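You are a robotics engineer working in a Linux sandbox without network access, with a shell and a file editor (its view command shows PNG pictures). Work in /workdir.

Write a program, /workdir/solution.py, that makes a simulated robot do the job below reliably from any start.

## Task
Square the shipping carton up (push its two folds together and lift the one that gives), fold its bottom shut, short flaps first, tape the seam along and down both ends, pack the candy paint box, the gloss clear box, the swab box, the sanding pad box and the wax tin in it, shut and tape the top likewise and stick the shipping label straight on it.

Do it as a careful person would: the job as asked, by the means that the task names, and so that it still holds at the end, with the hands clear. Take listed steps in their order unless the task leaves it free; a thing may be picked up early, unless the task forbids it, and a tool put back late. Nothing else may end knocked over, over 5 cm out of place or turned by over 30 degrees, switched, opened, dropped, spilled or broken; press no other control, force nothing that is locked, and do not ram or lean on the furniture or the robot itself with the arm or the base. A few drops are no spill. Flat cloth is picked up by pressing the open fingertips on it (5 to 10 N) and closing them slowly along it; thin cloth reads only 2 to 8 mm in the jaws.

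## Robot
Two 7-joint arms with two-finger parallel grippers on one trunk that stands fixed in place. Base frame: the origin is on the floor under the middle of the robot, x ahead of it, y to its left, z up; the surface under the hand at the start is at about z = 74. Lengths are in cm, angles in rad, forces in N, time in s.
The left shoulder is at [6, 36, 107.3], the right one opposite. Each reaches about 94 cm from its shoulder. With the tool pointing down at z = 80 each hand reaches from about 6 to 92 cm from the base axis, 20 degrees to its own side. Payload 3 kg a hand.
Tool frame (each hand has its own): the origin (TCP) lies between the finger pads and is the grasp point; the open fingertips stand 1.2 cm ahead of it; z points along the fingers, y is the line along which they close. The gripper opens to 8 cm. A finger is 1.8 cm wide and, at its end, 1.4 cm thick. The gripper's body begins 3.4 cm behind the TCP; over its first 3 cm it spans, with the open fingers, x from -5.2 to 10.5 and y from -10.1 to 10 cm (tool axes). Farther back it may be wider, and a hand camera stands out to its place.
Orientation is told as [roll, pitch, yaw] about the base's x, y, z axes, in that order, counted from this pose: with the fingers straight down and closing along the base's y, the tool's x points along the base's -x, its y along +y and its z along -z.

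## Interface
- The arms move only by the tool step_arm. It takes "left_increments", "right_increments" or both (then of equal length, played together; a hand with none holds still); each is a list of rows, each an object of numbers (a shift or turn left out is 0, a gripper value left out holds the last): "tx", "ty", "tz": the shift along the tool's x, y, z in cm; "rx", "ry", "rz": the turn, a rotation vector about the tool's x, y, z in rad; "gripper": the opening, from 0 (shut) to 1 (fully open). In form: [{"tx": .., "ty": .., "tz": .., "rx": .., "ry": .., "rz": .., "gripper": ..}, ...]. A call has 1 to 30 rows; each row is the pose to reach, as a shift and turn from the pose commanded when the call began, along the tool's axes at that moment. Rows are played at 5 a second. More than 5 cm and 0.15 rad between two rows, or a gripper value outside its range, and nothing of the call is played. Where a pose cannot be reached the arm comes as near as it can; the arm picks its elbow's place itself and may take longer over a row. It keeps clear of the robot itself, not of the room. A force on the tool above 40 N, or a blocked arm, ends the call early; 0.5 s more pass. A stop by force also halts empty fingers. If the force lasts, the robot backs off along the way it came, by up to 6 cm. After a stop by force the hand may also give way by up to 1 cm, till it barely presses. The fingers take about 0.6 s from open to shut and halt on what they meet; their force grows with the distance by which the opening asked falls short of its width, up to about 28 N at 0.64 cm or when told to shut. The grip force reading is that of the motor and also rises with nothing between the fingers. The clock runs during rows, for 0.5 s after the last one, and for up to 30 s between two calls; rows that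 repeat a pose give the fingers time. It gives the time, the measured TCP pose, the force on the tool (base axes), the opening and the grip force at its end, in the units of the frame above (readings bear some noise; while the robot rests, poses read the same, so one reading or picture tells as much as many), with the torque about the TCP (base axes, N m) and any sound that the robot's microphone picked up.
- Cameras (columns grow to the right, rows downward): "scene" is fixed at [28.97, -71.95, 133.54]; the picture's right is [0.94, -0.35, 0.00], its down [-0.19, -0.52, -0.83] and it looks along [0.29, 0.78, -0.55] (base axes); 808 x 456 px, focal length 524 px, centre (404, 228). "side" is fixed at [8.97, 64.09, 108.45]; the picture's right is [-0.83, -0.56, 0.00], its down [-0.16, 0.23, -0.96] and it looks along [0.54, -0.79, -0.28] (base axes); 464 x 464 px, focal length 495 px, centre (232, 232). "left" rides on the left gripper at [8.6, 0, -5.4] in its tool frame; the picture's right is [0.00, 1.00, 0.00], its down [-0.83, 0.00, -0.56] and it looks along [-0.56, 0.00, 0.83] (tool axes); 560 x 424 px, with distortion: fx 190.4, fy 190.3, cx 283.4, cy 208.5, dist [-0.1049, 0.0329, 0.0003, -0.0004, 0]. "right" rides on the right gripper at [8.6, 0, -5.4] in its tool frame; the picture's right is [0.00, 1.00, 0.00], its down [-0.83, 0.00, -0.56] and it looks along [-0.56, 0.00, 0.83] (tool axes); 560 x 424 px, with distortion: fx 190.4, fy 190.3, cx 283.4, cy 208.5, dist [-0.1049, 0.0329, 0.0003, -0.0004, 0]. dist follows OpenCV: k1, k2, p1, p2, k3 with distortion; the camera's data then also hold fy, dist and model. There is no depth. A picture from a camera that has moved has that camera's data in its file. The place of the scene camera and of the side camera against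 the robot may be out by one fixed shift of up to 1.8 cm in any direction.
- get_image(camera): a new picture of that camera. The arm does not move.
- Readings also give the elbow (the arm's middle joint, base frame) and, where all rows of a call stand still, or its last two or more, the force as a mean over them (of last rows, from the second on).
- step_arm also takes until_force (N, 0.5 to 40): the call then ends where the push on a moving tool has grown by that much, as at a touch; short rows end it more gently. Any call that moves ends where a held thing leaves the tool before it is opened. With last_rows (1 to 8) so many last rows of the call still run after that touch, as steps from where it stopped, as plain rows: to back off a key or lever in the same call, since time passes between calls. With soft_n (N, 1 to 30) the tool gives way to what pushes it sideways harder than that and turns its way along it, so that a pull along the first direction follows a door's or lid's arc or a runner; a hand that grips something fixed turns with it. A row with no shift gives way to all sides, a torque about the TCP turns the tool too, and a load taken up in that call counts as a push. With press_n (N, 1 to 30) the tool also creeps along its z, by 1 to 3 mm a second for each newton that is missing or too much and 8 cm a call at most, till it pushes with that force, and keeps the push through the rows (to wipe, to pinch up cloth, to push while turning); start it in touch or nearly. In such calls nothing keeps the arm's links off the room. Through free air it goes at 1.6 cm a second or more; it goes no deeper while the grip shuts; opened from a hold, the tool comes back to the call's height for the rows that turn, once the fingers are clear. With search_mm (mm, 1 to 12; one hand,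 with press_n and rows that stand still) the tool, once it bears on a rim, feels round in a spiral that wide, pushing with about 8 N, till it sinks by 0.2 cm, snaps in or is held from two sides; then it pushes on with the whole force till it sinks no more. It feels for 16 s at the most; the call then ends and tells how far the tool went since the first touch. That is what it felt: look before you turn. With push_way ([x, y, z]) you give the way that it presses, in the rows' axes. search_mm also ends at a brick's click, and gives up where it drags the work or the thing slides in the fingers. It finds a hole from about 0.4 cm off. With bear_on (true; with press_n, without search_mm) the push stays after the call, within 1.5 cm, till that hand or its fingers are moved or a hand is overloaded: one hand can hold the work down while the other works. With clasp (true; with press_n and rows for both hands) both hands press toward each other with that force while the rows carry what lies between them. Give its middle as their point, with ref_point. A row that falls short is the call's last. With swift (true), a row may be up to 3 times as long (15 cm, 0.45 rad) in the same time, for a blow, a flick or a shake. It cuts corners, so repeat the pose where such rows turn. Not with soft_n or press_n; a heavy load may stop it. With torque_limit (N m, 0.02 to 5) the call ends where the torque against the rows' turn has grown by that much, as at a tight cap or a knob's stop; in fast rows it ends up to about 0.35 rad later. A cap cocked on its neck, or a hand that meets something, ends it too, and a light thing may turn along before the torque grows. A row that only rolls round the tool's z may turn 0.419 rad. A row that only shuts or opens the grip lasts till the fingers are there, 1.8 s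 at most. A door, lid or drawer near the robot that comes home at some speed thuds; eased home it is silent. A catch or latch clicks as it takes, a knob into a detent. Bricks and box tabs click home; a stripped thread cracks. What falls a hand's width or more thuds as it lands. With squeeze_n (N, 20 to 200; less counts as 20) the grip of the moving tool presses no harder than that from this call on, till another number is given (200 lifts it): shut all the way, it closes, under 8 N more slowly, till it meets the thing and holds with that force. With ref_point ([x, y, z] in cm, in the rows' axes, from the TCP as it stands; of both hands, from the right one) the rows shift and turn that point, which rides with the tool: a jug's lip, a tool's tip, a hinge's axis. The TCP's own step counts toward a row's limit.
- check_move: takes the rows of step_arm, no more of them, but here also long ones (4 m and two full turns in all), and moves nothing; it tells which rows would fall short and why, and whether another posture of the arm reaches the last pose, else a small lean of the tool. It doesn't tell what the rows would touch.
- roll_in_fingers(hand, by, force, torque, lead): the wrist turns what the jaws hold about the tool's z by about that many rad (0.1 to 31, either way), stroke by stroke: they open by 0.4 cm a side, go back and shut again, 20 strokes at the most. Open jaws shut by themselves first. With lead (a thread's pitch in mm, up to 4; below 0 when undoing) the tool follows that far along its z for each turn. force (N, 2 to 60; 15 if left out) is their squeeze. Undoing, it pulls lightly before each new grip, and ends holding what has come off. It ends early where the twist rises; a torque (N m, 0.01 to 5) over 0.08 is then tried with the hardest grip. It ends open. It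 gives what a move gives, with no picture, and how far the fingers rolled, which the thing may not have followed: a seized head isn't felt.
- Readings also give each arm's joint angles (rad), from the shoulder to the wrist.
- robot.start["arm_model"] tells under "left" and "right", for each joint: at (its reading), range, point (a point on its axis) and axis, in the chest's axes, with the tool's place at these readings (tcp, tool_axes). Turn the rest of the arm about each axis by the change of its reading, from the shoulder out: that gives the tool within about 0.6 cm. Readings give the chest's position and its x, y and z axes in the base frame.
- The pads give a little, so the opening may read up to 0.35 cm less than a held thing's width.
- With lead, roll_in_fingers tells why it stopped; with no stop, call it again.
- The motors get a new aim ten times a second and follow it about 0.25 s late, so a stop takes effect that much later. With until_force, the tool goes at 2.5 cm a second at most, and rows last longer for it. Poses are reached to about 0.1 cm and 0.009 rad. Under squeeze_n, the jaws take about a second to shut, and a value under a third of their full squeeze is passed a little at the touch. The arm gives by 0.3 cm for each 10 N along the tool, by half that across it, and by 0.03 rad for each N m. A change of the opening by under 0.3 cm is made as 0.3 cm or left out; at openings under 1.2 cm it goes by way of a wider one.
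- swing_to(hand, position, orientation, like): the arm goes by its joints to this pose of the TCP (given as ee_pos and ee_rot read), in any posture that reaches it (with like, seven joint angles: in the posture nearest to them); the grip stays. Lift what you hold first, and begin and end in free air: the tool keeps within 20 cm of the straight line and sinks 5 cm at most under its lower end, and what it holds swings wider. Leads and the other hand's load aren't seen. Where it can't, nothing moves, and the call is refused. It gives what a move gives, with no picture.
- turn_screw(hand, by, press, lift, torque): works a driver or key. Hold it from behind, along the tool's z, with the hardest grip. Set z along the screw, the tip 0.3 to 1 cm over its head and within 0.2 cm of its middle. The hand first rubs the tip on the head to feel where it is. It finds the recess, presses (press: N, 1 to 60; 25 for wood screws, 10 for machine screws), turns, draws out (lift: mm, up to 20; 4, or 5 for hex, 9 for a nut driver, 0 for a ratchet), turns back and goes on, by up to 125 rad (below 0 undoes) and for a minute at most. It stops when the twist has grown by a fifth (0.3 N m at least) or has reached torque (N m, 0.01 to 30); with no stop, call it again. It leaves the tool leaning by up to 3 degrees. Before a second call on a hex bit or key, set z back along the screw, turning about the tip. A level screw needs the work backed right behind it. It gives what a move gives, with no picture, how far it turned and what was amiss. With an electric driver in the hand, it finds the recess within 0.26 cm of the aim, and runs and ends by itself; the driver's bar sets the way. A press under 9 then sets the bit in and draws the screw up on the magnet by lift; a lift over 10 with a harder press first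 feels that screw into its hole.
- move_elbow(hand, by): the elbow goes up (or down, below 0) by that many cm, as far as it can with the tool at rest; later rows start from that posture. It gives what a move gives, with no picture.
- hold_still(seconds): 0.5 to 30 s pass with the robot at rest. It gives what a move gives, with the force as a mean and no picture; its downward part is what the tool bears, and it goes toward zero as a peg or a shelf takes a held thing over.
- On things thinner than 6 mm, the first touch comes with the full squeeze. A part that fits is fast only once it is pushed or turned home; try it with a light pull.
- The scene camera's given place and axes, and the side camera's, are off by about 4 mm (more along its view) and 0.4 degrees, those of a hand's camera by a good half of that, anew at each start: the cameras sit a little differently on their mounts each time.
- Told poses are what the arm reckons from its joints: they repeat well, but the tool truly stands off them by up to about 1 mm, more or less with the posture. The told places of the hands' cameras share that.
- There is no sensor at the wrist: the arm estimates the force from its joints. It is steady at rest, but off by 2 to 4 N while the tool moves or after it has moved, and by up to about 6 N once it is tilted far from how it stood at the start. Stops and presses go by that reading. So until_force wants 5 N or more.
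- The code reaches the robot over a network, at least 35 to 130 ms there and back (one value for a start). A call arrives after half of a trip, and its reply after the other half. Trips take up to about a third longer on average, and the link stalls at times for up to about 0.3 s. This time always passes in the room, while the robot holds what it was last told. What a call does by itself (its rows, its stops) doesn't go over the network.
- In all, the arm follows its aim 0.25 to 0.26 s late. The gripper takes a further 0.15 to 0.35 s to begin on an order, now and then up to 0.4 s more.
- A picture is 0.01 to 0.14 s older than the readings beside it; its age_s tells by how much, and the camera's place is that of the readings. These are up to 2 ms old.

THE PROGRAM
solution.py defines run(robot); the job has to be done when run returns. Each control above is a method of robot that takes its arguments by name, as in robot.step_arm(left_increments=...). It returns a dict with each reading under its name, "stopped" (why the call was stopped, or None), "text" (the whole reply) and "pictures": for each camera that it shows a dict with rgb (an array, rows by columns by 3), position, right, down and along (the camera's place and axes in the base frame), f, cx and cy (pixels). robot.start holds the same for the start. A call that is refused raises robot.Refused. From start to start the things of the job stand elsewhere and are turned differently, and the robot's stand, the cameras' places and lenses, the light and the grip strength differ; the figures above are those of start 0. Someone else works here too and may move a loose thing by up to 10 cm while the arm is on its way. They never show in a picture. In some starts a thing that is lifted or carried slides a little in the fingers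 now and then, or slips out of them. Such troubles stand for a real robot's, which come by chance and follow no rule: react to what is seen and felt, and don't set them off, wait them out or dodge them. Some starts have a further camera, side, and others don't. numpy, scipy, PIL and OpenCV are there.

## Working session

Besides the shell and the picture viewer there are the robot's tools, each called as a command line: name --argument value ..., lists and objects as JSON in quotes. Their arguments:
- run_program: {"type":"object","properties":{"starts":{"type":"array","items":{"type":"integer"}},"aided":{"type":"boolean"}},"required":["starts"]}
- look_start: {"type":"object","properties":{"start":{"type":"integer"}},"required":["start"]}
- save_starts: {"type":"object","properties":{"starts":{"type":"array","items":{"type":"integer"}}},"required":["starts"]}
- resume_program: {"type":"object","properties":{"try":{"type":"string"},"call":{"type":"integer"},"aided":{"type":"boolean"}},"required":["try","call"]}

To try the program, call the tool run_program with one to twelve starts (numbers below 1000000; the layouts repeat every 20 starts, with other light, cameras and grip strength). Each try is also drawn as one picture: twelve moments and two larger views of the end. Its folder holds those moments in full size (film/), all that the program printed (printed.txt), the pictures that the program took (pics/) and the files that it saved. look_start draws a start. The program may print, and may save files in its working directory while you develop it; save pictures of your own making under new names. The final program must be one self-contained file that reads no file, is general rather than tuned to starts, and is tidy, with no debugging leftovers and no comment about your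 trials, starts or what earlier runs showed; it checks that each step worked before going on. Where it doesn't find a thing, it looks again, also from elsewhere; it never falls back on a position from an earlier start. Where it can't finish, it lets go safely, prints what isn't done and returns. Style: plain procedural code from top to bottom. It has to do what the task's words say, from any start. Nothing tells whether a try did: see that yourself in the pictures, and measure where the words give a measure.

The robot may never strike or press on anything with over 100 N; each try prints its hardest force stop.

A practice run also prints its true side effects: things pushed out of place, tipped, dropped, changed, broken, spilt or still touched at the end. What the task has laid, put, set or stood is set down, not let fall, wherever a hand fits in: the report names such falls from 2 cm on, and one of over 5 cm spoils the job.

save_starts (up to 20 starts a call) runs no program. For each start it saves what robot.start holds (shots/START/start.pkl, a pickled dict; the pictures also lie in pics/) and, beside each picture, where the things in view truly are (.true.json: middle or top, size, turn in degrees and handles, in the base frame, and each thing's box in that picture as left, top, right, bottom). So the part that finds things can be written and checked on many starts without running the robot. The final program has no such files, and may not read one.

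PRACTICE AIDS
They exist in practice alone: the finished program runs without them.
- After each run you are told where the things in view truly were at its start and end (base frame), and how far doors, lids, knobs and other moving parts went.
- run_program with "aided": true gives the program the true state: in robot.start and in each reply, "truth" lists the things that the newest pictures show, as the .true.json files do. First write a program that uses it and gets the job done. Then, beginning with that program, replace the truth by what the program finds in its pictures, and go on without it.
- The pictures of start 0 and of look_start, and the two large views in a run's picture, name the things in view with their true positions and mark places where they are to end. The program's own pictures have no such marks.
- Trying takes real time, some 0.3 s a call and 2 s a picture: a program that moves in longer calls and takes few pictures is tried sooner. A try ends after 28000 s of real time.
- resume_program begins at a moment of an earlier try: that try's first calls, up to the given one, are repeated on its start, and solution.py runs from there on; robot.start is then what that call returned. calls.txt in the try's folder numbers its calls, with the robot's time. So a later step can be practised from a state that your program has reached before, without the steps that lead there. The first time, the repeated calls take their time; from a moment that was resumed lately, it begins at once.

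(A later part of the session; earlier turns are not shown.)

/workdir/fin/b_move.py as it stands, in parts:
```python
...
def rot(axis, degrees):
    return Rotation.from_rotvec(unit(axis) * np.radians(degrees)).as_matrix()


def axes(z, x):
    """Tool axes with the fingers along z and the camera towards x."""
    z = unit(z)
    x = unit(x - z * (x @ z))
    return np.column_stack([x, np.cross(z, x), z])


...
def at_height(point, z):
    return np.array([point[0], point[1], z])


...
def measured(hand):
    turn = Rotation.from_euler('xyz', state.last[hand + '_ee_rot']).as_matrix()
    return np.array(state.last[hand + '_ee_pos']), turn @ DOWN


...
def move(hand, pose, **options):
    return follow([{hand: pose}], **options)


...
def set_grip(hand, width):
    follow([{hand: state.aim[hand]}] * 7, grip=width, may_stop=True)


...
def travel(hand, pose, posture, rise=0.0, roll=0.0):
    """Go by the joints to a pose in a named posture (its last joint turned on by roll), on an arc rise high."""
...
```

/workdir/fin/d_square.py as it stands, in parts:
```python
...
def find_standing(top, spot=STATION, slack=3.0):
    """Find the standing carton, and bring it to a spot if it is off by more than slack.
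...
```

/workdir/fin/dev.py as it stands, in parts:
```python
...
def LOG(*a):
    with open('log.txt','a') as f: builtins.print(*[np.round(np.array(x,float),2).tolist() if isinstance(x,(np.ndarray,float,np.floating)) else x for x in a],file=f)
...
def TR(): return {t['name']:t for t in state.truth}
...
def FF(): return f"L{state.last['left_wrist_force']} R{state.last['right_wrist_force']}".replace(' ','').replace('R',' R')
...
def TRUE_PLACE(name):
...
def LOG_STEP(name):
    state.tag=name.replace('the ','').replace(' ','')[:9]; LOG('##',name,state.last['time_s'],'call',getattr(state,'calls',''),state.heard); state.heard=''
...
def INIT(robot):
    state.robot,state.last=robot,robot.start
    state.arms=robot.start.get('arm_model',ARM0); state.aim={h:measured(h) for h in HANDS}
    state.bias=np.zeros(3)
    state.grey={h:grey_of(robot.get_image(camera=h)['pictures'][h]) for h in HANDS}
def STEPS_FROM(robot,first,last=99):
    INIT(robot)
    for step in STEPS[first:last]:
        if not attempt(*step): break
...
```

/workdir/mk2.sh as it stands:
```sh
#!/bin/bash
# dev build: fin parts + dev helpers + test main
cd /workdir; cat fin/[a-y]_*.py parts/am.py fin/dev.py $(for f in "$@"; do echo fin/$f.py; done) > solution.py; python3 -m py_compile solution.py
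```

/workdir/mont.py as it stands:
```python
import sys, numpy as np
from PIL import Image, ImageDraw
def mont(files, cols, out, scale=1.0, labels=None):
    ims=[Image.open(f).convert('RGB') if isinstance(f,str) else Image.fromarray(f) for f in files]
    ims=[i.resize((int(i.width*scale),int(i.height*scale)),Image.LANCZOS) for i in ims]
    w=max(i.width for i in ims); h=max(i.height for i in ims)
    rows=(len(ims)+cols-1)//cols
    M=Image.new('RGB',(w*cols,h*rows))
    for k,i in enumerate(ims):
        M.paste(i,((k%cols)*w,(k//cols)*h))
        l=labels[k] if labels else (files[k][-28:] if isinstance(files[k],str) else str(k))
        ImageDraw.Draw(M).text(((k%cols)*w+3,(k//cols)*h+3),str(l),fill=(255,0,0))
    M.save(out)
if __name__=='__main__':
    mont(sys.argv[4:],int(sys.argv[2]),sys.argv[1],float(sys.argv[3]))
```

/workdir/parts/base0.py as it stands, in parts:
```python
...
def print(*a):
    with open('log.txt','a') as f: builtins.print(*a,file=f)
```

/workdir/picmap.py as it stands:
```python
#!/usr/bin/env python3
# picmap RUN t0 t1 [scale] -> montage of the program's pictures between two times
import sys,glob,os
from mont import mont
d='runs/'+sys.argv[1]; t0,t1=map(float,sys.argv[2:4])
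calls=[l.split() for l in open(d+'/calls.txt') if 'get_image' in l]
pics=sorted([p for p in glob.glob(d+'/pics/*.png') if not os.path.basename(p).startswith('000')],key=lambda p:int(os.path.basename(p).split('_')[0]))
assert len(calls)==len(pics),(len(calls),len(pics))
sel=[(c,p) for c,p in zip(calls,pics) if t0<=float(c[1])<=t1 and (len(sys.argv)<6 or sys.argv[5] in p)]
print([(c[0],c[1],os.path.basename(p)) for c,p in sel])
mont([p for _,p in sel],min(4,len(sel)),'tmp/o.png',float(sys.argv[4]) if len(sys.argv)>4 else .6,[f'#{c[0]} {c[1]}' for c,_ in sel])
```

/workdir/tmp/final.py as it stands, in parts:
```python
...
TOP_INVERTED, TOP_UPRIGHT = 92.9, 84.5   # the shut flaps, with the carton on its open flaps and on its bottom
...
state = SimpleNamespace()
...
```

View /workdir/tmp/o.png

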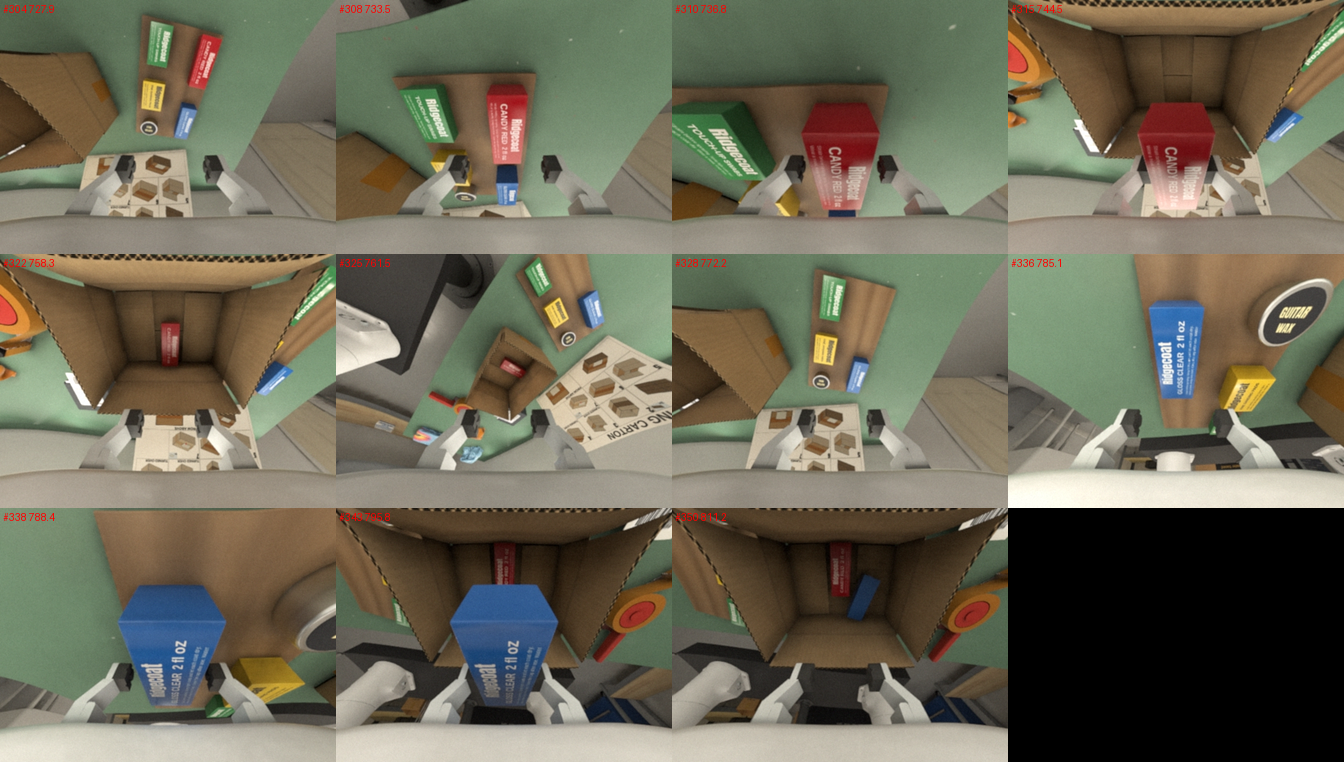

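```bash
cd /workdir && cp solution.py tmp/final_v1.py && cat > solution.py <<'EOF'
def run(robot):
    s=robot.start
    print(s.get('stopped')); print(s['text'][:1500])
    r=robot.get_image(camera='left')
EOF
```

```text
(no output)
```

resume_program --try "100_start42" --call 317 --aided true

```text
start 42: the program ran to its end; ended at 756 s after 1 calls; force stops 0; side effects: pk carton back top is still touched; pk candy is still touched; picture: runs/101_start42/film.png
truly, at the start (base frame, cm): shipping carton middle [45.4, -9.1, 74.2], turned -97.0 degrees; candy paint box middle [43.2, 26.9, 76.7], turned -11.0 degrees; shipping carton inside top [41.0, -8.6, 82.8], turned -97.0 degrees; gloss clear box middle [58.9, 23.8, 76.7], turned -11.0 degrees; swab box middle [39.8, 17.4, 75.9], turned -11.0 degrees; sanding pad box middle [50.9, 15.2, 76.3], turned -11.0 degrees; wax tin middle [61.1, 13.2, 76.1], turned -101.0 degrees; shipping label middle [69.0, -29.7, 81.5], turned -84.0 degrees; shipping carton back wall middle [43.4, -26.0, 75.2], turned to 178.0 degrees (shut 90.0, open 0.0); shipping carton back top flap middle [52.7, -27.1, 75.2], turned to 0.0 degrees (shut 90.0, open 0.0); goods board middle [51.0, 19.8, 74.4], turned -101.0 degrees; shipping carton right wall middle [43.0, -29.5, 74.5], turned to 2.0 degrees (shut 90.0, open 0.0); shipping carton back bottom flap middle [34.1, -24.8, 75.2], turned to 0.0 degrees (shut 90.0, open 0.0); shipping carton right bottom flap middle [34.0, -28.4, 74.5], turned to -0.0 degrees (shut 90.0, open 0.0); shipping carton front top flap middle [54.7, -10.2, 74.2], turned to 0.0 degrees (shut 90.0, open 0.0); red tape gun middle [47.6, -45.4, 76.9], turned 2.0 degrees
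truly, at the end (base frame, cm): shipping carton middle [60.2, -7.6, 79.4], turned -80.0 degrees; candy paint box middle [54.3, -7.0, 78.5], turned 7.0 degrees; shipping carton inside top [51.7, -9.0, 74.9], turned -80.0 degrees; gloss clear box middle [58.9, 23.8, 76.7], turned -11.0 degrees; swab box middle [39.8, 17.4, 75.9], turned -11.0 degrees; sanding pad box middle [50.9, 15.2, 76.3], turned -11.0 degrees; wax tin middle [61.1, 13.2, 76.1], turned -101.0 degrees; shipping label middle [69.0, -29.7, 81.5], turned -84.0 degrees; shipping carton front bottom flap middle [56.0, -8.3, 74.3], turned to 90.1 degrees (shut 90.0, open 0.0); shipping carton left bottom flap middle [50.4, -1.4, 74.6], turned to 89.9 degrees (shut 90.0, open 0.0); shipping carton back bottom flap middle [47.4, -10.0, 74.2], turned to 90.1 degrees (shut 90.0, open 0.0); shipping carton right bottom flap middle [53.0, -16.9, 74.6], turned to 89.9 degrees (shut 90.0, open 0.0); shipping carton left wall middle [49.6, 2.8, 79.3], turned to 89.1 degrees (shut 90.0, open 0.0); shipping carton back wall middle [43.1, -10.8, 79.2], turned to 90.9 degrees (shut 90.0, open 0.0); shipping carton front top flap middle [60.2, -7.6, 88.8], turned to -0.8 degrees (shut 90.0, open 0.0); shipping carton right wall middle [53.7, -21.2, 79.3], turned to 89.1 degrees (shut 90.0, open 0.0)
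truly, parts that move: shipping carton back wall turns from 90 (shut) to 0 (open) degrees: 178 at the start, 45.1 to 178 on the way, 90.9 at the end; shipping carton back top flap turns from 90 (shut) to 0 (open) degrees: 0 at the start, -2.4 to 1.2 on the way, -2.4 at the end; shipping carton right wall turns from 90 (shut) to 0 (open) degrees: 2 at the start, 2 to 134.9 on the way, 89.1 at the end; shipping carton back bottom flap turns from 90 (shut) to 0 (open) degrees: 0 at the start, 0 to 90.3 on the way, 90.1 at the end; shipping carton right bottom flap turns from 90 (shut) to 0 (open) degrees: -0 at the start, -0 to 147.4 on the way, 89.9 at the end; shipping carton front top flap turns from 90 (shut) to 0 (open) degrees: 0 at the start, -0.8 to 1.2 on the way, -0.8 at the end; shipping carton left bottom flap turns from 90 (shut) to 0 (open) degrees: 0 at the start, 0 to 146.9 on the way, 89.9 at the end; shipping carton left wall turns from 90 (shut) to 0 (open) degrees: 2 at the start, 2 to 134.9 on the way, 89.1 at the end
stopped in row 10 (left hand): the force on the tool changed by as much as was asked; the commanded pose now lies on the row's line, as far along as the tool got
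time_s: 755.5
left_ee_pos: [53.34, -7.22, 79.12]
left_ee_rot: [0.121, 0.016, 0.173]
left_wrist_force: [-0.6, -0.9, 3.8]
left_ft_torque: [-0.07, 0.31, -0.14]
left_gripper_width: 3.94
left_gripper_force: 24.2
left_joint angles: [0.529, 0.745, 0.244, 1.733, -0.318, 0.808, 1.126]
left_elbow: [28.6, 20.5, 125.1]
right_ee_pos: [46.23, -22.45, 113.0]
right_ee_rot: [0.0, 0.005, 1.206]
right_wrist_force: [0.4, 0.3, -0.4]
right_ft_torque: [-0.15, 0.09, 0.12]
right_gripper_width: 6.01
right_gripper_force: 0.1
right_joint angles: [0.225, -0.415, 0.089, 2.344, 0.033, 1.215, -0.911]
right_elbow: [0.71, -36.5, 139.5]
left joints allow a turn about the tool's z of: [5.061, -1.571]
chest position: [-0.01, 0.0, 107.29]
chest axes: [[1.0, 0.0, 0.0], [0.0, 1.0, 0.0], [0.0, 0.0, 1.0]]
stopped in row 10 (left hand): the force on the tool changed by as much as was asked; the commanded pose now lies on the row's line, as far along as the tool got
```

```bash
cd /workdir && cat > fin/t2.py <<'EOF'
def main(robot):
    STEPS_FROM(robot, 0, 7)
EOF
./mk2.sh t2; ./picmap.py 100_start45 700 1330 0.3 left | cut -c1-1500
```

```text
[('299', '710.8', '341_left.png'), ('304', '727.9', '346_left.png'), ('306', '731.7', '348_left.png'), ('309', '742.4', '351_left.png'), ('313', '748.3', '356_left.png'), ('319', '760.1', '362_left.png'), ('321', '765.5', '364_left.png'), ('325', '770.4', '368_left.png'), ('331', '783.2', '374_left.png'), ('347', '811.8', '391_left.png'), ('351', '824.8', '395_left.png'), ('355', '829.9', '400_left.png'), ('357', '833.2', '402_left.png'), ('362', '840.5', '407_left.png'), ('364', '845.1', '409_left.png'), ('368', '850.0', '413_left.png'), ('373', '861.7', '418_left.png'), ('388', '887.2', '434_left.png'), ('392', '899.9', '438_left.png'), ('396', '904.8', '442_left.png'),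 ('402', '915.4', '448_left.png'), ('404', '919.6', '451_left.png'), ('408', '924.5', '455_left.png'), ('413', '935.9', '460_left.png'), ('428', '960.4', '475_left.png'), ('432', '973.0', '480_left.png'), ('436', '977.9', '484_left.png'), ('442', '988.5', '490_left.png'), ('444', '992.4', '492_left.png'), ('448', '997.2', '496_left.png'), ('453', '1008.2', '501_left.png'), ('468', '1033.2', '517_left.png'), ('472', '1045.5', '521_left.png'), ('476', '1050.5', '525_left.png'), ('482', '1061.2', '531_left.png'), ('484', '1065.3', '533_left.png'), ('488', '1070.2', '537_left.png'), ('493', '1081.3', '543_left.png'), ('508', '1107.7', '558_left.png'), ('512', '1120.9', '562_left.png'), ('516', '1126.5', '566_left.png'), ('522', '1137.7', '573_left.png'), ('524', '1142.4', '575_left.png'), ('528', '1147.2', '579_l
```

run_program --starts '[42,45]' --aided true

```text
start 42: the program ran to its end; ended at 745 s after 337 calls; force stops 0; side effects: none; picture: runs/102_start42/film.png
truly, at the start (base frame, cm): shipping carton middle [45.4, -9.1, 74.2], turned -97.0 degrees; candy paint box middle [43.2, 26.9, 76.7], turned -11.0 degrees; shipping carton inside top [41.0, -8.6, 82.8], turned -97.0 degrees; gloss clear box middle [58.9, 23.8, 76.7], turned -11.0 degrees; swab box middle [39.8, 17.4, 75.9], turned -11.0 degrees; sanding pad box middle [50.9, 15.2, 76.3], turned -11.0 degrees; wax tin middle [61.1, 13.2, 76.1], turned -101.0 degrees; shipping label middle [69.0, -29.7, 81.5], turned -84.0 degrees; shipping carton back wall middle [43.4, -26.0, 75.2], turned to 178.0 degrees (shut 90.0, open 0.0); shipping carton back top flap middle [52.7, -27.1, 75.2], turned to 0.0 degrees (shut 90.0, open 0.0); goods board middle [51.0, 19.8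, 74.4], turned -101.0 degrees; shipping carton right wall middle [43.0, -29.5, 74.5], turned to 2.0 degrees (shut 90.0, open 0.0); shipping carton back bottom flap middle [34.1, -24.8, 75.2], turned to 0.0 degrees (shut 90.0, open 0.0); shipping carton right bottom flap middle [34.0, -28.4, 74.5], turned to -0.0 degrees (shut 90.0, open 0.0); shipping carton front top flap middle [54.7, -10.2, 74.2], turned to 0.0 degrees (shut 90.0, open 0.0); red tape gun middle [47.6, -45.4, 76.9], turned 2.0 degrees
truly, at the end (base frame, cm): shipping carton middle [59.8, -8.0, 79.2], turned -80.0 degrees; candy paint box middle [53.6, -7.2, 76.5], turned 9.0 degrees; shipping carton inside top [51.2, -9.5, 74.8], turned -80.0 degrees; gloss clear box middle [48.9, -12.4, 76.5], turned 10.0 degrees; swab box middle [39.8, 17.4, 75.9], turned -11.0 degrees; sanding pad box middle [50.9, 15.2, 76.3], turned -11.0 degrees; wax tin middle [61.1, 13.2, 76.1], turned -101.0 degrees; shipping label middle [69.0, -29.7, 81.5], turned -84.0 degrees; shipping carton back top flap middle [42.6, -11.6, 88.6], turned to -1.5 degrees (shut 90.0, open 0.0); shipping carton front top flap middle [59.8, -8.0, 88.6], turned to -0.7 degrees (shut 90.0, open 0.0); shipping carton right top flap middle [53.4, -21.8, 88.2], turned to -0.0 degrees (shut 90.0, open 0.0); shipping carton left top flap middle [49.1, 2.2, 88.2], turned to 0.0 degrees (shut 90.0, open 0.0); shipping carton back wall middle [42.8, -11.5, 79.2], turned to 92.0 degrees (shut 90.0, open 0.0); shipping carton right wall middle [53.3, -21.8, 79.2], turned to 88.0 degrees (shut 90.0, open 0.0); shipping carton left wall middle [49.1, 2.2, 79.2], turned to 88.0 degrees (shut 90.0, open 0.0); shipping carton back bottom flap middle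 [47.0, -10.8, 74.2], turned to 90.1 degrees (shut 90.0, open 0.0)
truly, parts that move: shipping carton back wall turns from 90 (shut) to 0 (open) degrees: 178 at the start, 45.2 to 178 on the way, 92 at the end; shipping carton back top flap turns from 90 (shut) to 0 (open) degrees: 0 at the start, -1.9 to 1.7 on the way, -1.5 at the end; shipping carton right wall turns from 90 (shut) to 0 (open) degrees: 2 at the start, 2 to 134.8 on the way, 88 at the end; shipping carton back bottom flap turns from 90 (shut) to 0 (open) degrees: 0 at the start, 0 to 90.3 on the way, 90.1 at the end; shipping carton right bottom flap turns from 90 (shut) to 0 (open) degrees: -0 at the start, -0 to 150 on the way, 89.9 at the end; shipping carton front top flap turns from 90 (shut) to 0 (open) degrees: 0 at the start, -0.7 to 1.2 on the way, -0.7 at the end; shipping carton left bottom flap turns from 90 (shut) to 0 (open) degrees: 0 at the start, 0 to 145.8 on the way, 89.9 at the end; shipping carton left wall turns from 90 (shut) to 0 (open) degrees: 2 at the start, 2 to 134.8 on the way, 88 at the end

start 45: the program ran to its end; ended at 825 s after 363 calls; force stops 0; side effects: none; picture: runs/102_start45/film.png
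truly, at the start (base frame, cm): shipping carton middle [47.5, -3.6, 74.2], turned -87.0 degrees; candy paint box middle [42.6, 25.0, 76.7], turned 0.0 degrees; shipping carton inside top [43.0, -3.9, 82.8], turned -87.0 degrees; gloss clear box middle [58.6, 25.1, 76.7], turned 0.0 degrees; swab box middle [41.2, 15.0, 75.9], turned 0.0 degrees; sanding pad box middle [52.5, 15.1, 76.3], turned 0.0 degrees; wax tin middle [62.9, 15.2, 76.1], turned -90.0 degrees; shipping label middle [69.6, -28.5, 81.5], turned -98.0 degrees; goods board middle [51.7, 19.6, 74.4], turned -90.0 degrees; label feeder middle [72.2, -28.9, 77.7], turned -98.0 degrees; shipping carton right top flap middle [57.6, -23.6, 74.5], turned to -0.0 degrees (shut 90.0, open 0.0); shipping carton back top flap middle [57.8, -20.1, 75.2], turned to 0.0 degrees (shut 90.0, open 0.0); shipping carton right wall middle [48.6, -24.1, 74.5], turned to 2.0 degrees (shut 90.0, open 0.0); shipping carton back wall middle [48.4, -20.6, 75.2], turned to 178.0 degrees (shut 90.0, open 0.0); red tape gun middle [50.9, -48.9, 76.9], turned 2.0 degrees; shipping carton right bottom flap middle [39.6, -24.6, 74.5], turned to -0.0 degrees (shut 90.0, open 0.0)
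truly, at the end (base frame, cm): shipping carton middle [59.5, -8.5, 79.2], turned -81.0 degrees; candy paint box middle [53.4, -7.1, 76.5], turned 10.0 degrees; shipping carton inside top [51.0, -9.9, 74.8], turned -81.0 degrees; gloss clear box middle [49.2, -12.5, 76.5], turned 10.0 degrees; swab box middle [41.1, 15.4, 75.9], turned 1.0 degrees; sanding pad box middle [52.5, 15.1, 76.3], turned 0.0 degrees; wax tin middle [62.9, 15.2, 76.1], turned -90.0 degrees; shipping label middle [69.6, -28.5, 81.5], turned -98.0 degrees; shipping carton back top flap middle [42.5, -11.7, 88.6], turned to 0.3 degrees (shut 90.0, open 0.0); shipping carton front top flap middle [59.5, -8.5, 88.6], turned to 0.9 degrees (shut 90.0, open 0.0); shipping carton right top flap middle [53.0, -22.1, 88.2], turned to -0.0 degrees (shut 90.0, open 0.0); shipping carton left top flap middle [49.0, 2.0, 88.2], turned to 0.0 degrees (shut 90.0, open 0.0); shipping carton back wall middle [42.5, -11.7, 79.2], turned to 91.5 degrees (shut 90.0, open 0.0); shipping carton right wall middle [53.0, -22.1, 79.2], turned to 88.5 degrees (shut 90.0, open 0.0); shipping carton left wall middle [49.0, 2.0, 79.2], turned to 88.5 degrees (shut 90.0, open 0.0); shipping carton back bottom flap middle [46.7, -11.0, 74.2], turned to 90.1 degrees (shut 90.0, open 0.0)
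truly, parts that move: shipping carton right top flap turns from 90 (shut) to 0 (open) degrees: -0 at the start, -0 to -0 on the way, -0 at the end; shipping carton back top flap turns from 90 (shut) to 0 (open) degrees: 0 at the start, 0 to 1.6 on the way, 0.3 at the end; shipping carton right wall turns from 90 (shut) to 0 (open) degrees: 2 at the start, 2 to 135 on the way, 88.5 at the end; shipping carton back wall turns from 90 (shut) to 0 (open) degrees: 178 at the start, 45 to 178 on the way, 91.5 at the end; shipping carton right bottom flap turns from 90 (shut) to 0 (open) degrees: -0 at the start, -0 to 150.9 on the way, 89.9 at the end; shipping carton back bottom flap turns from 90 (shut) to 0 (open) degrees: 0 at the start, 0 to 90.3 on the way, 90.1 at the end; shipping carton left bottom flap turns from 90 (shut) to 0 (open) degrees: 0 at the start, 0 to 146.2 on the way, 89.9 at the end; shipping carton front bottom flap turns from 90 (shut) to 0 (open) degrees: 0 at the start, 0 to 90.3 on the way, 90.2 at the end
Trouble while trying to pack the gloss clear box: a move ended early: stopped in row 2 (left hand): the held thing left the tool; the commanded pose is now the measured one
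```

```bash
cd /workdir && for d in runs/102_*; do echo $d; sed -n '/## pack the candy/,$p' $d/log.txt | cut -c1-170; done; ./picmap.py 100_start45 725 1000 0.42 left >/dev/null
```

```text
runs/102_start42
## pack the candy paint box 634.7 call  
 v46 the carton (0, 0) [50.6,-9.4,8.5] q .38 .37 .28 .29 .33 err [-0.5,0.4,-0.5] [88.0] bT=1 fT=1 lT=0 rB=90 rT=-0
 v47 dy paint box good [42.4,27.0,-11.6] q .77 err [-0.8,0.1,-0.6]
 v48 dy paint box near [42.6,27.0,-11.2] q .89 err [-0.6,0.1,-0.2]
hold 3.94
 hover [-0.47, 0.06, -0.12] 0.66
hold 3.94
!! stopped in row 10 (left hand): the force on the tool changed by as much as was asked; the commanded pose now lies on the row's line, as far along as the tool got []
set [0.17, -0.03, 1.54] L[-0.3,-0.4,0.7] R[-0.6,-0.1,-0.8]
 v51 dy paint box packed [53.0,-7.5,8.2] q .68 err [-0.6,-0.3,-0.8]
## pack the gloss clear box 691.5 call  
 v53 the carton (0, 0) [50.8,-9.3,9.4] q .42 .40 .28 .29 .33 err [-0.4,0.5,-0.5] [88.0] bT=-2 fT=-1 lT=0 rB=90 rT=-0
 v54 ss clear box good [58.4,23.9,-10.9] q .65 err [-0.5,0.1,0.1]
 v55 ss clear box near [59.2,23.8,-11.2] q .96 err [0.4,0.0,-0.2]
hold 3.94
 hover [0.31, 0.22, -0.36] 0.6
hold 3.94
set [0.04, -0.02, 0.15] L[0.5,-0.1,3.5] R[-0.2,0.0,-0.6]
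 v58 ss clear box packed [49.1,-12.0,8.9] q .69 err [0.2,0.4,-1.1]
## end 745.1
runs/102_start45
## pack the candy paint box 654.4 call  
 v46 the carton (0, 0) [50.7,-10.0,9.8] q .41 .38 .28 .30 .34 err [-0.3,0.0,0.5] [88.5] bT=1 fT=1 lT=0 rB=90 rT=-0
 v47 dy paint box good [42.7,24.9,0.0] q .79 err [0.1,-0.1,0.0]
 v48 dy paint box near [42.6,24.9,0.0] q .89 err [-0.0,-0.1,0.0]
hold 3.95
 hover [0.38, 0.19, -0.71] 0.54
hold 3.95
set [0.02, 0.08, -0.03] L[-1.1,-0.4,-1.2] R[-0.8,-1.1,0.9]
 v51 dy paint box packed [53.6,-7.3,9.6] q .64 err [0.2,-0.3,-0.4]
## pack the gloss clear box 713.3 call  
 v53 the carton (0, 0) [50.7,-10.0,9.7] q .41 .39 .28 .30 .34 err [-0.3,0.0,0.5] [88.5] bT=0 fT=1 lT=0 rB=90 rT=-0
 v54 ss clear box good [58.6,25.0,1.0] q .62 err [-0.0,-0.1,1.0]
 v55 ss clear box near [58.5,25.4,0.3] q .81 err [-0.1,0.3,0.3]
hold 3.95
!! stopped in row 2 (left hand): the held thing left the tool; the commanded pose is now the measured one []
EXC follow:raise Trouble('a move ended early: ' + (stop or 'o < move:return follow([{hand: pose}], **options) < shift:return move(hand, shifted(state.aim[hand], by), ** <
    750.6 left [57.03, 25.41, 80.67] [0.14, 0.44, 0.06, 2.21, 0.0, 0.63, -2.95] w6.34 right [46.19, -22.53, 112.97] [0.22, -0.42, 0.09, 2.35, 0.04, 1.21, -0.92] w6.01 L[0
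## pack the gloss clear box 765.8 call  
 v58 the carton (0, 0) [50.7,-10.0,9.8] q .41 .39 .28 .30 .34 err [-0.3,0.0,0.5] [88.5] bT=0 fT=1 lT=0 rB=90 rT=-0
 v59 ss clear box good [58.4,25.3,0.3] q .64 err [-0.0,-0.1,0.3]
 v60 ss clear box near [58.3,25.7,0.0] q .82 err [-0.1,0.3,0.0]
hold 3.93
 hover [-0.12, 0.22, -0.47] 0.52
hold 3.93
set [0.09, -0.12, 0.14] L[0.0,0.6,1.2] R[-0.4,-1.9,0.9]
 v63 ss clear box packed [48.9,-12.0,9.3] q .69 err [-0.3,0.5,-0.7]
## end 824.6
```

View /workdir/tmp/o.png

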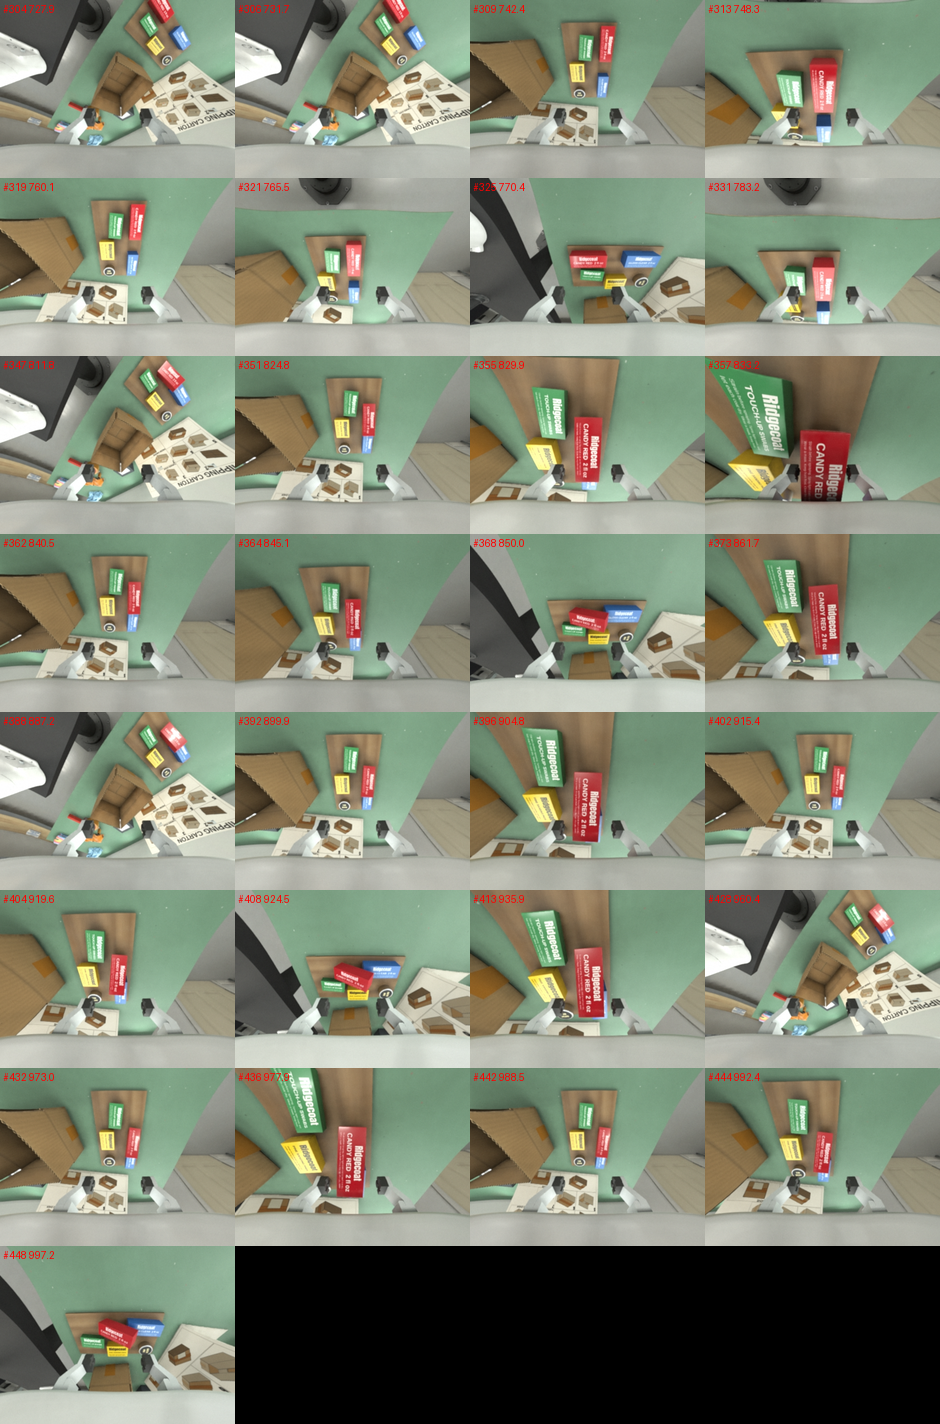

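```bash
cd /workdir && sed -n '/## stand/,/## pack the candy/p' runs/102_start42/log.txt | grep -v "roll\|hub\|SNAP" | cut -c1-150; echo; grep -h "^set " runs/0[89]*/log.txt | awk '{print $4}' | tr -d ']' | sort -n | awk '{a[NR]=$1} END{print NR; for(i=NR-25;i<=NR;i++) printf "%s ",a[i]; print ""}'; for d in runs/09[18]_* runs/088_*; do echo $d $(sed -n '/## pack the candy/,/## fold the top/p' $d/log.txt | grep "the carton (" | head -1 | grep -o "err [^ ]*") $(sed -n '/## pack the candy/,/## fold the top/p' $d/log.txt | grep "the carton (" | sed -n '2p;3p' | grep -o "bT=[^ ]* fT=[^ ]*") $(grep "^set " $d/log.txt | awk '{print $4}' | tr -d ']'); done
```

```text
## stand it on its top flaps 177.2 call  
 v10 the carton lying [44.6,-16.1,-0.5] q .46 .36 err [-0.2,0.3,-0.5] [89.1] bB=0 bT=0 lB=0 lT=0 rB=0
clasp 11.85 10.83
down L[-2.1,14.0,2.7] R[0.5,-10.0,7.0]
 v12 the carton (0, 0) [50.7,-9.7,8.8] q .52 .47 .34 .33 .37 .29 err [-0.3,0.1,-0.6] [89.1] bB=0 fB=0 lB=0 rB=0 rT=-0
bias [0.24, -0.24, 0.95]
 v14 the carton standing [50.7,-9.7,8.9] q .29 .52 err [-0.3,0.1,-0.5] [89.1] bB=0 fB=0 lB=0 rB=0 rT=-0
## fold the bottom shut 236.4 call  
 v16 the carton (0, 0) [50.7,-9.7,8.9] q .52 .47 .34 .33 .37 err [-0.3,0.1,-0.5] [89.1] bB=0 fB=0 lB=0 rB=0 rT=-0
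 hover [-0.56, -0.25, -0.36] 0.42
short L[0.5,-1.8,5.9] R[-0.1,2.2,5.2]
 v20 the carton (90, 0) [50.7,-9.5,8.9] q .45 .49 .36 .33 .38 err [-0.2,0.2,-0.8] [89.9] bB=0 fB=0 lB=85 rB=91 rT=-0
 hover [-0.62, -0.28, -0.24] 0.41
short L[1.1,-2.8,4.8] R[-1.5,1.5,2.3]
 v24 the carton (90, 0) [50.6,-9.5,8.8] q .45 .49 .36 .33 .38 err [-0.4,0.2,-0.9] [89.5] bB=0 fB=0 lB=89 rB=91 rT=-0
long L[-8.1,-0.4,9.6] R[5.8,-0.1,6.9]
 v26 the carton (90, 50) [50.7,-9.8,10.0] q .33 .35 .32 .48 .47 err [-0.4,-0.0,-0.7] [88.2] bB=49 fB=48 lB=89 rB=91 rT=-0
## tape the bottom 374.2 call  
 v28 the carton (90, 50) [50.7,-9.8,10.1] q .33 .35 .32 .48 .47 err [-0.4,-0.0,-0.6] [88.2] bB=49 fB=48 lB=89 rB=91 rT=-0
 hover [-0.31, 0.72, -0.95] 0.57
held L[0.0,1.4,13.9] R[-1.0,0.3,-1.1]
!! refused right 1 [-2.35, 0.71, 1.6, 2.82, -1.73, 0.3, -2.36]
 v31 the tape gun near [38.6,-47.2,1.9] q .84 err [0.3,0.3,-0.1]
!! refused right 1 [-2.33, 0.7, 1.61, 2.82, -1.74, 0.3, -2.34]
!! stopped in row 18 (right hand): the force on the tool changed by as much as was asked; the commanded pose now lies on the row's line, as far along 
 v38 the carton (90, 90) [51.5,-10.5,13.6] q .34 .39 .37 .43 .49 err [-0.3,0.0,-0.7] [87.9] bB=90 fB=90 lB=90 lT=0 rB=90
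tape shows [0.16, 0.14, 0.17, 0.19, 0.2, 0.21, 0.21, 0.18, 0.13] [0.22, 0.23, 0.28, 0.38, 0.5, 0.62, 0.69, 0.58, 0.5]
## turn the carton over 562.9 call  
 v40 the carton standing [51.5,-10.5,13.7] q .49 .41 err [-0.3,0.0,-0.6] [87.9] bB=90 fB=90 lB=90 lT=0 rB=90
tape shows [0.15, 0.11, 0.14, 0.17, 0.17, 0.2, 0.19, 0.17, 0.12] [0.23, 0.21, 0.29, 0.41, 0.51, 0.61, 0.72, 0.62, 0.54]
clasp 11.85 12.77
down L[-1.8,14.1,3.4] R[0.3,-12.5,-3.1]
clasp 11.95 11.0
down L[0.4,10.6,3.0] R[0.7,-10.5,1.0]
 v42 the carton (0, 0) [50.6,-9.4,8.5] q .39 .37 .28 .29 .33 .33 err [-0.5,0.4,-0.4] [88.0] bT=1 fT=1 lT=0 rB=90 rT=-0
bias [0.34, -0.5, 1.37]
 v44 the carton standing [50.6,-9.3,8.1] q .45 .37 err [-0.5,0.5,-0.9] [88.0] bT=1 fT=1 lT=0 rB=90 rT=-0
tape shows [-0.02, 0.12, 0.07, 0.03, 0.03, 0.09, 0.12, -0.0, -0.02] [0.09, 0.12, 0.13, 0.25, 0.01, -0.02, -0.01, 0.01, -0.0]
## pack the candy paint box 634.7 call  

130
0.16 0.16 0.16 0.16 0.16 0.17 0.17 0.17 0.18 0.18 0.18 0.18 0.19 0.19 0.19 0.19 0.19 0.19 0.2 0.2 0.2 0.2 0.21 0.21 0.22 0.27 
runs/091_start23 err [0.2,0.2,-0.7] bT=1 fT=1 bT=1 fT=1 -0.02 0.18 0.27 0.04 0.05
runs/091_start29 err [-0.0,-0.1,-0.3] bT=1 fT=1 bT=-0 fT=1 -0.03 0.14 0.04 0.08 0.06
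runs/091_start30
runs/091_start31 err [-0.2,0.3,0.4] bT=-0 fT=1 bT=-0 fT=1 0.12 0.16 0.05 0.01 -0.02
runs/091_start32 err [-0.2,0.2,0.1] bT=1 fT=1 bT=1 fT=1 -0.14 0.03 0.03 0.13 0.05
runs/091_start34 err [-0.1,0.3,0.3] bT=1 fT=1 bT=1 fT=1 0.03 0.21 -0.0 0.05 -0.01
runs/098_start30 err [-0.1,-0.4,0.1] bT=-1 fT=1 bT=-1 fT=1 0.09 0.14 0.02 0.16 0.01
runs/098_start35 err [-0.2,0.3,-0.1] bT=0 fT=1 bT=0 fT=1 0.18 0.14 0.08 0.06 -0.05
runs/098_start36 err [-0.1,0.2,0.4] bT=1 fT=1 bT=1 fT=1 0.1 0.15 0.02 0.18 0.04
runs/098_start37 err [-0.2,-0.1,0.3] bT=-0 fT=1 bT=-0 fT=1 -0.14 0.2 0.06 0.01 0.19
runs/098_start38 err [-0.3,-0.2,0.2] bT=-0 fT=1 bT=-0 fT=1 0.09 0.19 0.19 0.08 0.06
runs/098_start39 err [0.2,-0.0,0.2] bT=0 fT=1 bT=0 fT=1 -0.05 0.1 -0.02 0.03 0.1
runs/088_start20 err [-0.4,-0.2,0.1] bT=0 fT=1 bT=0 fT=1 0.01 0.17 0.01 0.05 -0.04
runs/088_start21 err [0.2,-0.5,0.1] bT=-0 fT=1 bT=-0 fT=1 -0.06 0.16 0.08 0.22 0.04
runs/088_start22 err [-0.1,0.0,0.3] bT=1 fT=1 bT=1 fT=1 0.1 0.14 0.14 0.11 0.05
runs/088_start23
runs/088_start25 err [0.3,-0.2,0.4] bT=1 fT=0 bT=1 fT=0 0.05 0.16 -0.03 0.19 0.1
runs/088_start26 err [-0.2,-0.1,0.7] bT=1 fT=1 bT=0 fT=1 -0.01 0.12 0.11 0.15 0.14
runs/088_start27 err [0.1,0.1,0.2] bT=1 fT=1 bT=0 fT=1 -0.04 0.09 0.1 0.17 0.01
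runs/088_start28 err [0.1,-0.1,-0.5] bT=1 fT=1 bT=0 fT=1 -0.09 0.19 -0.03 0.02 0.14
```

```bash
cd /workdir && awk '$2>=630 && $2<=640' runs/102_start42/calls.txt; cat > fin/t2.py <<'EOF'
def main(robot):
    INIT(robot)
    LOG_STEP('probe')
    est = find_standing(TOP_UPRIGHT)[0]
    def rel():
        state.truth=robot.get_image(camera='left')['truth']
        T=TR(); c=TRUE_PLACE('carton')
        p,R=measured('left')
        return c, (np.round((p-at_height(c,0))@rot(Z,c[2]),2).tolist() if c is not None else None), {n[16:-9]:t['now'] for n,t in T.items() if 'top flap' in n}
    c=TRUE_PLACE('carton'); LOG('true',c)
    across,along,_=rot(Z,c[2]).T
    def pose(a,w,z,tilt=0): return at_height(c,z)+across*a+along*w, rot(across,tilt)@axes(-Z,-across)
    travel('left',pose(2.65,0,103),'down',roll=0)
    set_grip('left',4)
    for a in (2.9,2.7,3.1,3.3,2.5,3.5,2.3,3.7,2.1):
        move('left',pose(a,0,95))
        ok=move('left',pose(a,0,85),step=2,until_force=8,may_stop=True)
        f1=FF(); r1=rel()
        ok2=move('left',pose(a,0,77.4),step=.8,until_force=8,may_stop=True)
        LOG(a,ok,f1.split()[0],r1[1:],'|',ok2,FF().split()[0],*rel())
        move('left',pose(a,0,95))
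EOF
./mk2.sh t2
```

```text
280 630.6 s swing_to
281 632.3 s swing_to
282 634.7 s step_arm
283 634.7 s get_image
```

resume_program --try "102_start42" --call 283 --aided true

```text
start 42: the program ran to its end; ended at 731 s after 61 calls; force stops 0; side effects: none; picture: runs/103_start42/film.png
truly, at the start (base frame, cm): shipping carton middle [45.4, -9.1, 74.2], turned -97.0 degrees; candy paint box middle [43.2, 26.9, 76.7], turned -11.0 degrees; shipping carton inside top [41.0, -8.6, 82.8], turned -97.0 degrees; gloss clear box middle [58.9, 23.8, 76.7], turned -11.0 degrees; swab box middle [39.8, 17.4, 75.9], turned -11.0 degrees; sanding pad box middle [50.9, 15.2, 76.3], turned -11.0 degrees; wax tin middle [61.1, 13.2, 76.1], turned -101.0 degrees; shipping label middle [69.0, -29.7, 81.5], turned -84.0 degrees; shipping carton back wall middle [43.4, -26.0, 75.2], turned to 178.0 degrees (shut 90.0, open 0.0); shipping carton back top flap middle [52.7, -27.1, 75.2], turned to 0.0 degrees (shut 90.0, open 0.0); goods board middle [51.0, 19.8, 74.4], turned -101.0 degrees; shipping carton right wall middle [43.0, -29.5, 74.5], turned to 2.0 degrees (shut 90.0, open 0.0); shipping carton back bottom flap middle [34.1, -24.8, 75.2], turned to 0.0 degrees (shut 90.0, open 0.0); shipping carton right bottom flap middle [34.0, -28.4, 74.5], turned to -0.0 degrees (shut 90.0, open 0.0); shipping carton front top flap middle [54.7, -10.2, 74.2], turned to 0.0 degrees (shut 90.0, open 0.0); red tape gun middle [47.6, -45.4, 76.9], turned 2.0 degrees
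truly, at the end (base frame, cm): shipping carton middle [59.3, -8.3, 79.2], turned -81.0 degrees; candy paint box middle [43.2, 26.9, 76.7], turned -11.0 degrees; shipping carton inside top [50.7, -9.7, 74.8], turned -81.0 degrees; gloss clear box middle [58.9, 23.8, 76.7], turned -11.0 degrees; swab box middle [39.8, 17.4, 75.9], turned -11.0 degrees; sanding pad box middle [50.9, 15.2, 76.3], turned -11.0 degrees; wax tin middle [61.1, 13.2, 76.1], turned -101.0 degrees; shipping label middle [69.0, -29.7, 81.5], turned -84.0 degrees; shipping carton front top flap middle [59.3, -8.3, 88.6], turned to -0.3 degrees (shut 90.0, open 0.0); shipping carton back top flap middle [42.2, -11.6, 88.6], turned to -0.6 degrees (shut 90.0, open 0.0); shipping carton right top flap middle [52.7, -21.9, 88.2], turned to -0.0 degrees (shut 90.0, open 0.0); shipping carton left top flap middle [48.8, 2.1, 88.2], turned to 0.0 degrees (shut 90.0, open 0.0); shipping carton back wall middle [42.2, -11.6, 79.2], turned to 91.9 degrees (shut 90.0, open 0.0); shipping carton right wall middle [52.7, -22.0, 79.2], turned to 88.1 degrees (shut 90.0, open 0.0); shipping carton left wall middle [48.8, 2.1, 79.2], turned to 88.1 degrees (shut 90.0, open 0.0); shipping carton front bottom flap middle [55.0, -9.0, 74.2], turned to 90.1 degrees (shut 90.0, open 0.0)
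truly, parts that move: shipping carton back wall turns from 90 (shut) to 0 (open) degrees: 178 at the start, 45.2 to 178 on the way, 91.9 at the end; shipping carton back top flap turns from 90 (shut) to 0 (open) degrees: 0 at the start, -0.6 to 1.7 on the way, -0.6 at the end; shipping carton right wall turns from 90 (shut) to 0 (open) degrees: 2 at the start, 2 to 134.8 on the way, 88.1 at the end; shipping carton back bottom flap turns from 90 (shut) to 0 (open) degrees: 0 at the start, 0 to 90.3 on the way, 90 at the end; shipping carton right bottom flap turns from 90 (shut) to 0 (open) degrees: -0 at the start, -0 to 150 on the way, 89.9 at the end; shipping carton front top flap turns from 90 (shut) to 0 (open) degrees: 0 at the start, -0.6 to 1.2 on the way, -0.3 at the end; shipping carton left bottom flap turns from 90 (shut) to 0 (open) degrees: 0 at the start, 0 to 145.8 on the way, 89.9 at the end; shipping carton left wall turns from 90 (shut) to 0 (open) degrees: 2 at the start, 2 to 134.8 on the way, 88.1 at the end
```

```bash
cd /workdir && cut -c1-330 runs/103_start42/log.txt | grep -v '^!!'
```

```text
## probe 635.8 call  
 v2 the carton (0, 0) [50.6,-9.5,8.8] q .39 .38 .28 .29 .33 err [-0.5,0.4,-0.5] [88.1] bT=1 fT=1 lT=0 rB=90 rT=-0
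true [51.05, -9.9, 9.23]
2.9 True L[-0.7,-1.7,2.0] ([2.95, 0.04, 85.0], {'front': 1.2, 'back': 1.3, 'left': 0.0, 'right': -0.0}) | True L[-0.1,-0.7,2.1] [51.05, -9.9, 9.23] [3.03, 0.09, 77.37] {'front': 1.2}
2.7 True L[-0.5,-1.3,1.0] ([2.75, 0.03, 85.02], {'front': 1.2, 'back': 1.3, 'left': 0.0, 'right': -0.0}) | True L[-0.5,-1.1,1.7] [51.05, -9.9, 9.23] [2.8, 0.09, 77.35] {'front': 1.2}
3.1 False L[0.1,-1.3,1.9] ([3.22, 0.01, 88.3], {'front': 0.7, 'back': 1.3, 'left': 0.0, 'right': -0.0}) | False L[0.5,0.4,1.9] [51.05, -9.9, 9.23] [3.25, -0.01, 88.26] {'front': 0.5, 'back': 1.3, 'right': -0.0, 'left': 0.0}
3.3 False L[0.2,-1.0,1.7] ([3.28, 0.03, 88.32], {'front': -0.2, 'back': 1.3, 'left': 0.0, 'right': -0.0}) | False L[-1.2,-0.3,1.4] [51.05, -9.85, 9.19] [3.26, 0.04, 88.2] {'front': -0.6, 'back': 1.3, 'left': 0.0, 'right': -0.0}
2.5 True L[0.1,-1.3,0.9] ([2.36, -0.04, 84.94], {'front': -0.6, 'back': 0.7, 'right': -0.0, 'left': 0.0}) | True L[-0.1,0.1,1.5] [51.05, -9.85, 9.19] [2.3, -0.07, 77.4] {'front': -0.6}
3.5 False L[0.0,-0.7,2.4] ([3.5, -0.06, 88.32], {'front': -0.3, 'back': 0.6, 'right': -0.0, 'left': 0.0}) | False L[0.4,0.1,4.0] [51.05, -9.9, 9.23] [3.47, -0.11, 88.28] {'front': -0.2, 'back': 0.6, 'right': -0.0, 'left': 0.0}
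2.3 True L[-0.2,-0.8,1.6] ([2.22, 0.09, 84.93], {'front': -0.2, 'back': 0.1, 'left': 0.0, 'right': -0.0}) | True L[-0.2,-1.5,2.2] [50.95, -9.9, 9.23] [2.27, 0.13, 77.33] {'front': -0.2}
3.7 False L[0.3,-0.8,1.4] ([3.88, 0.05, 88.32], {'front': -0.2, 'back': -0.0, 'left': 0.0, 'right': -0.0}) | False L[-0.6,-0.4,2.4] [50.95, -9.9, 9.23] [3.84, 0.04, 88.32] {'front': -0.3, 'back': -0.0, 'left': 0.0, 'right': -0.0}
2.1 True L[-0.2,-0.6,1.8] ([2.17, 0.1, 84.95], {'front': -0.3, 'back': -0.6, 'left': 0.0, 'right': -0.0}) | True L[-1.0,-1.0,1.9] [50.75, -9.9, 9.23] [2.27, 0.06, 77.38] {'front': -0.3}
## end 730.8
```

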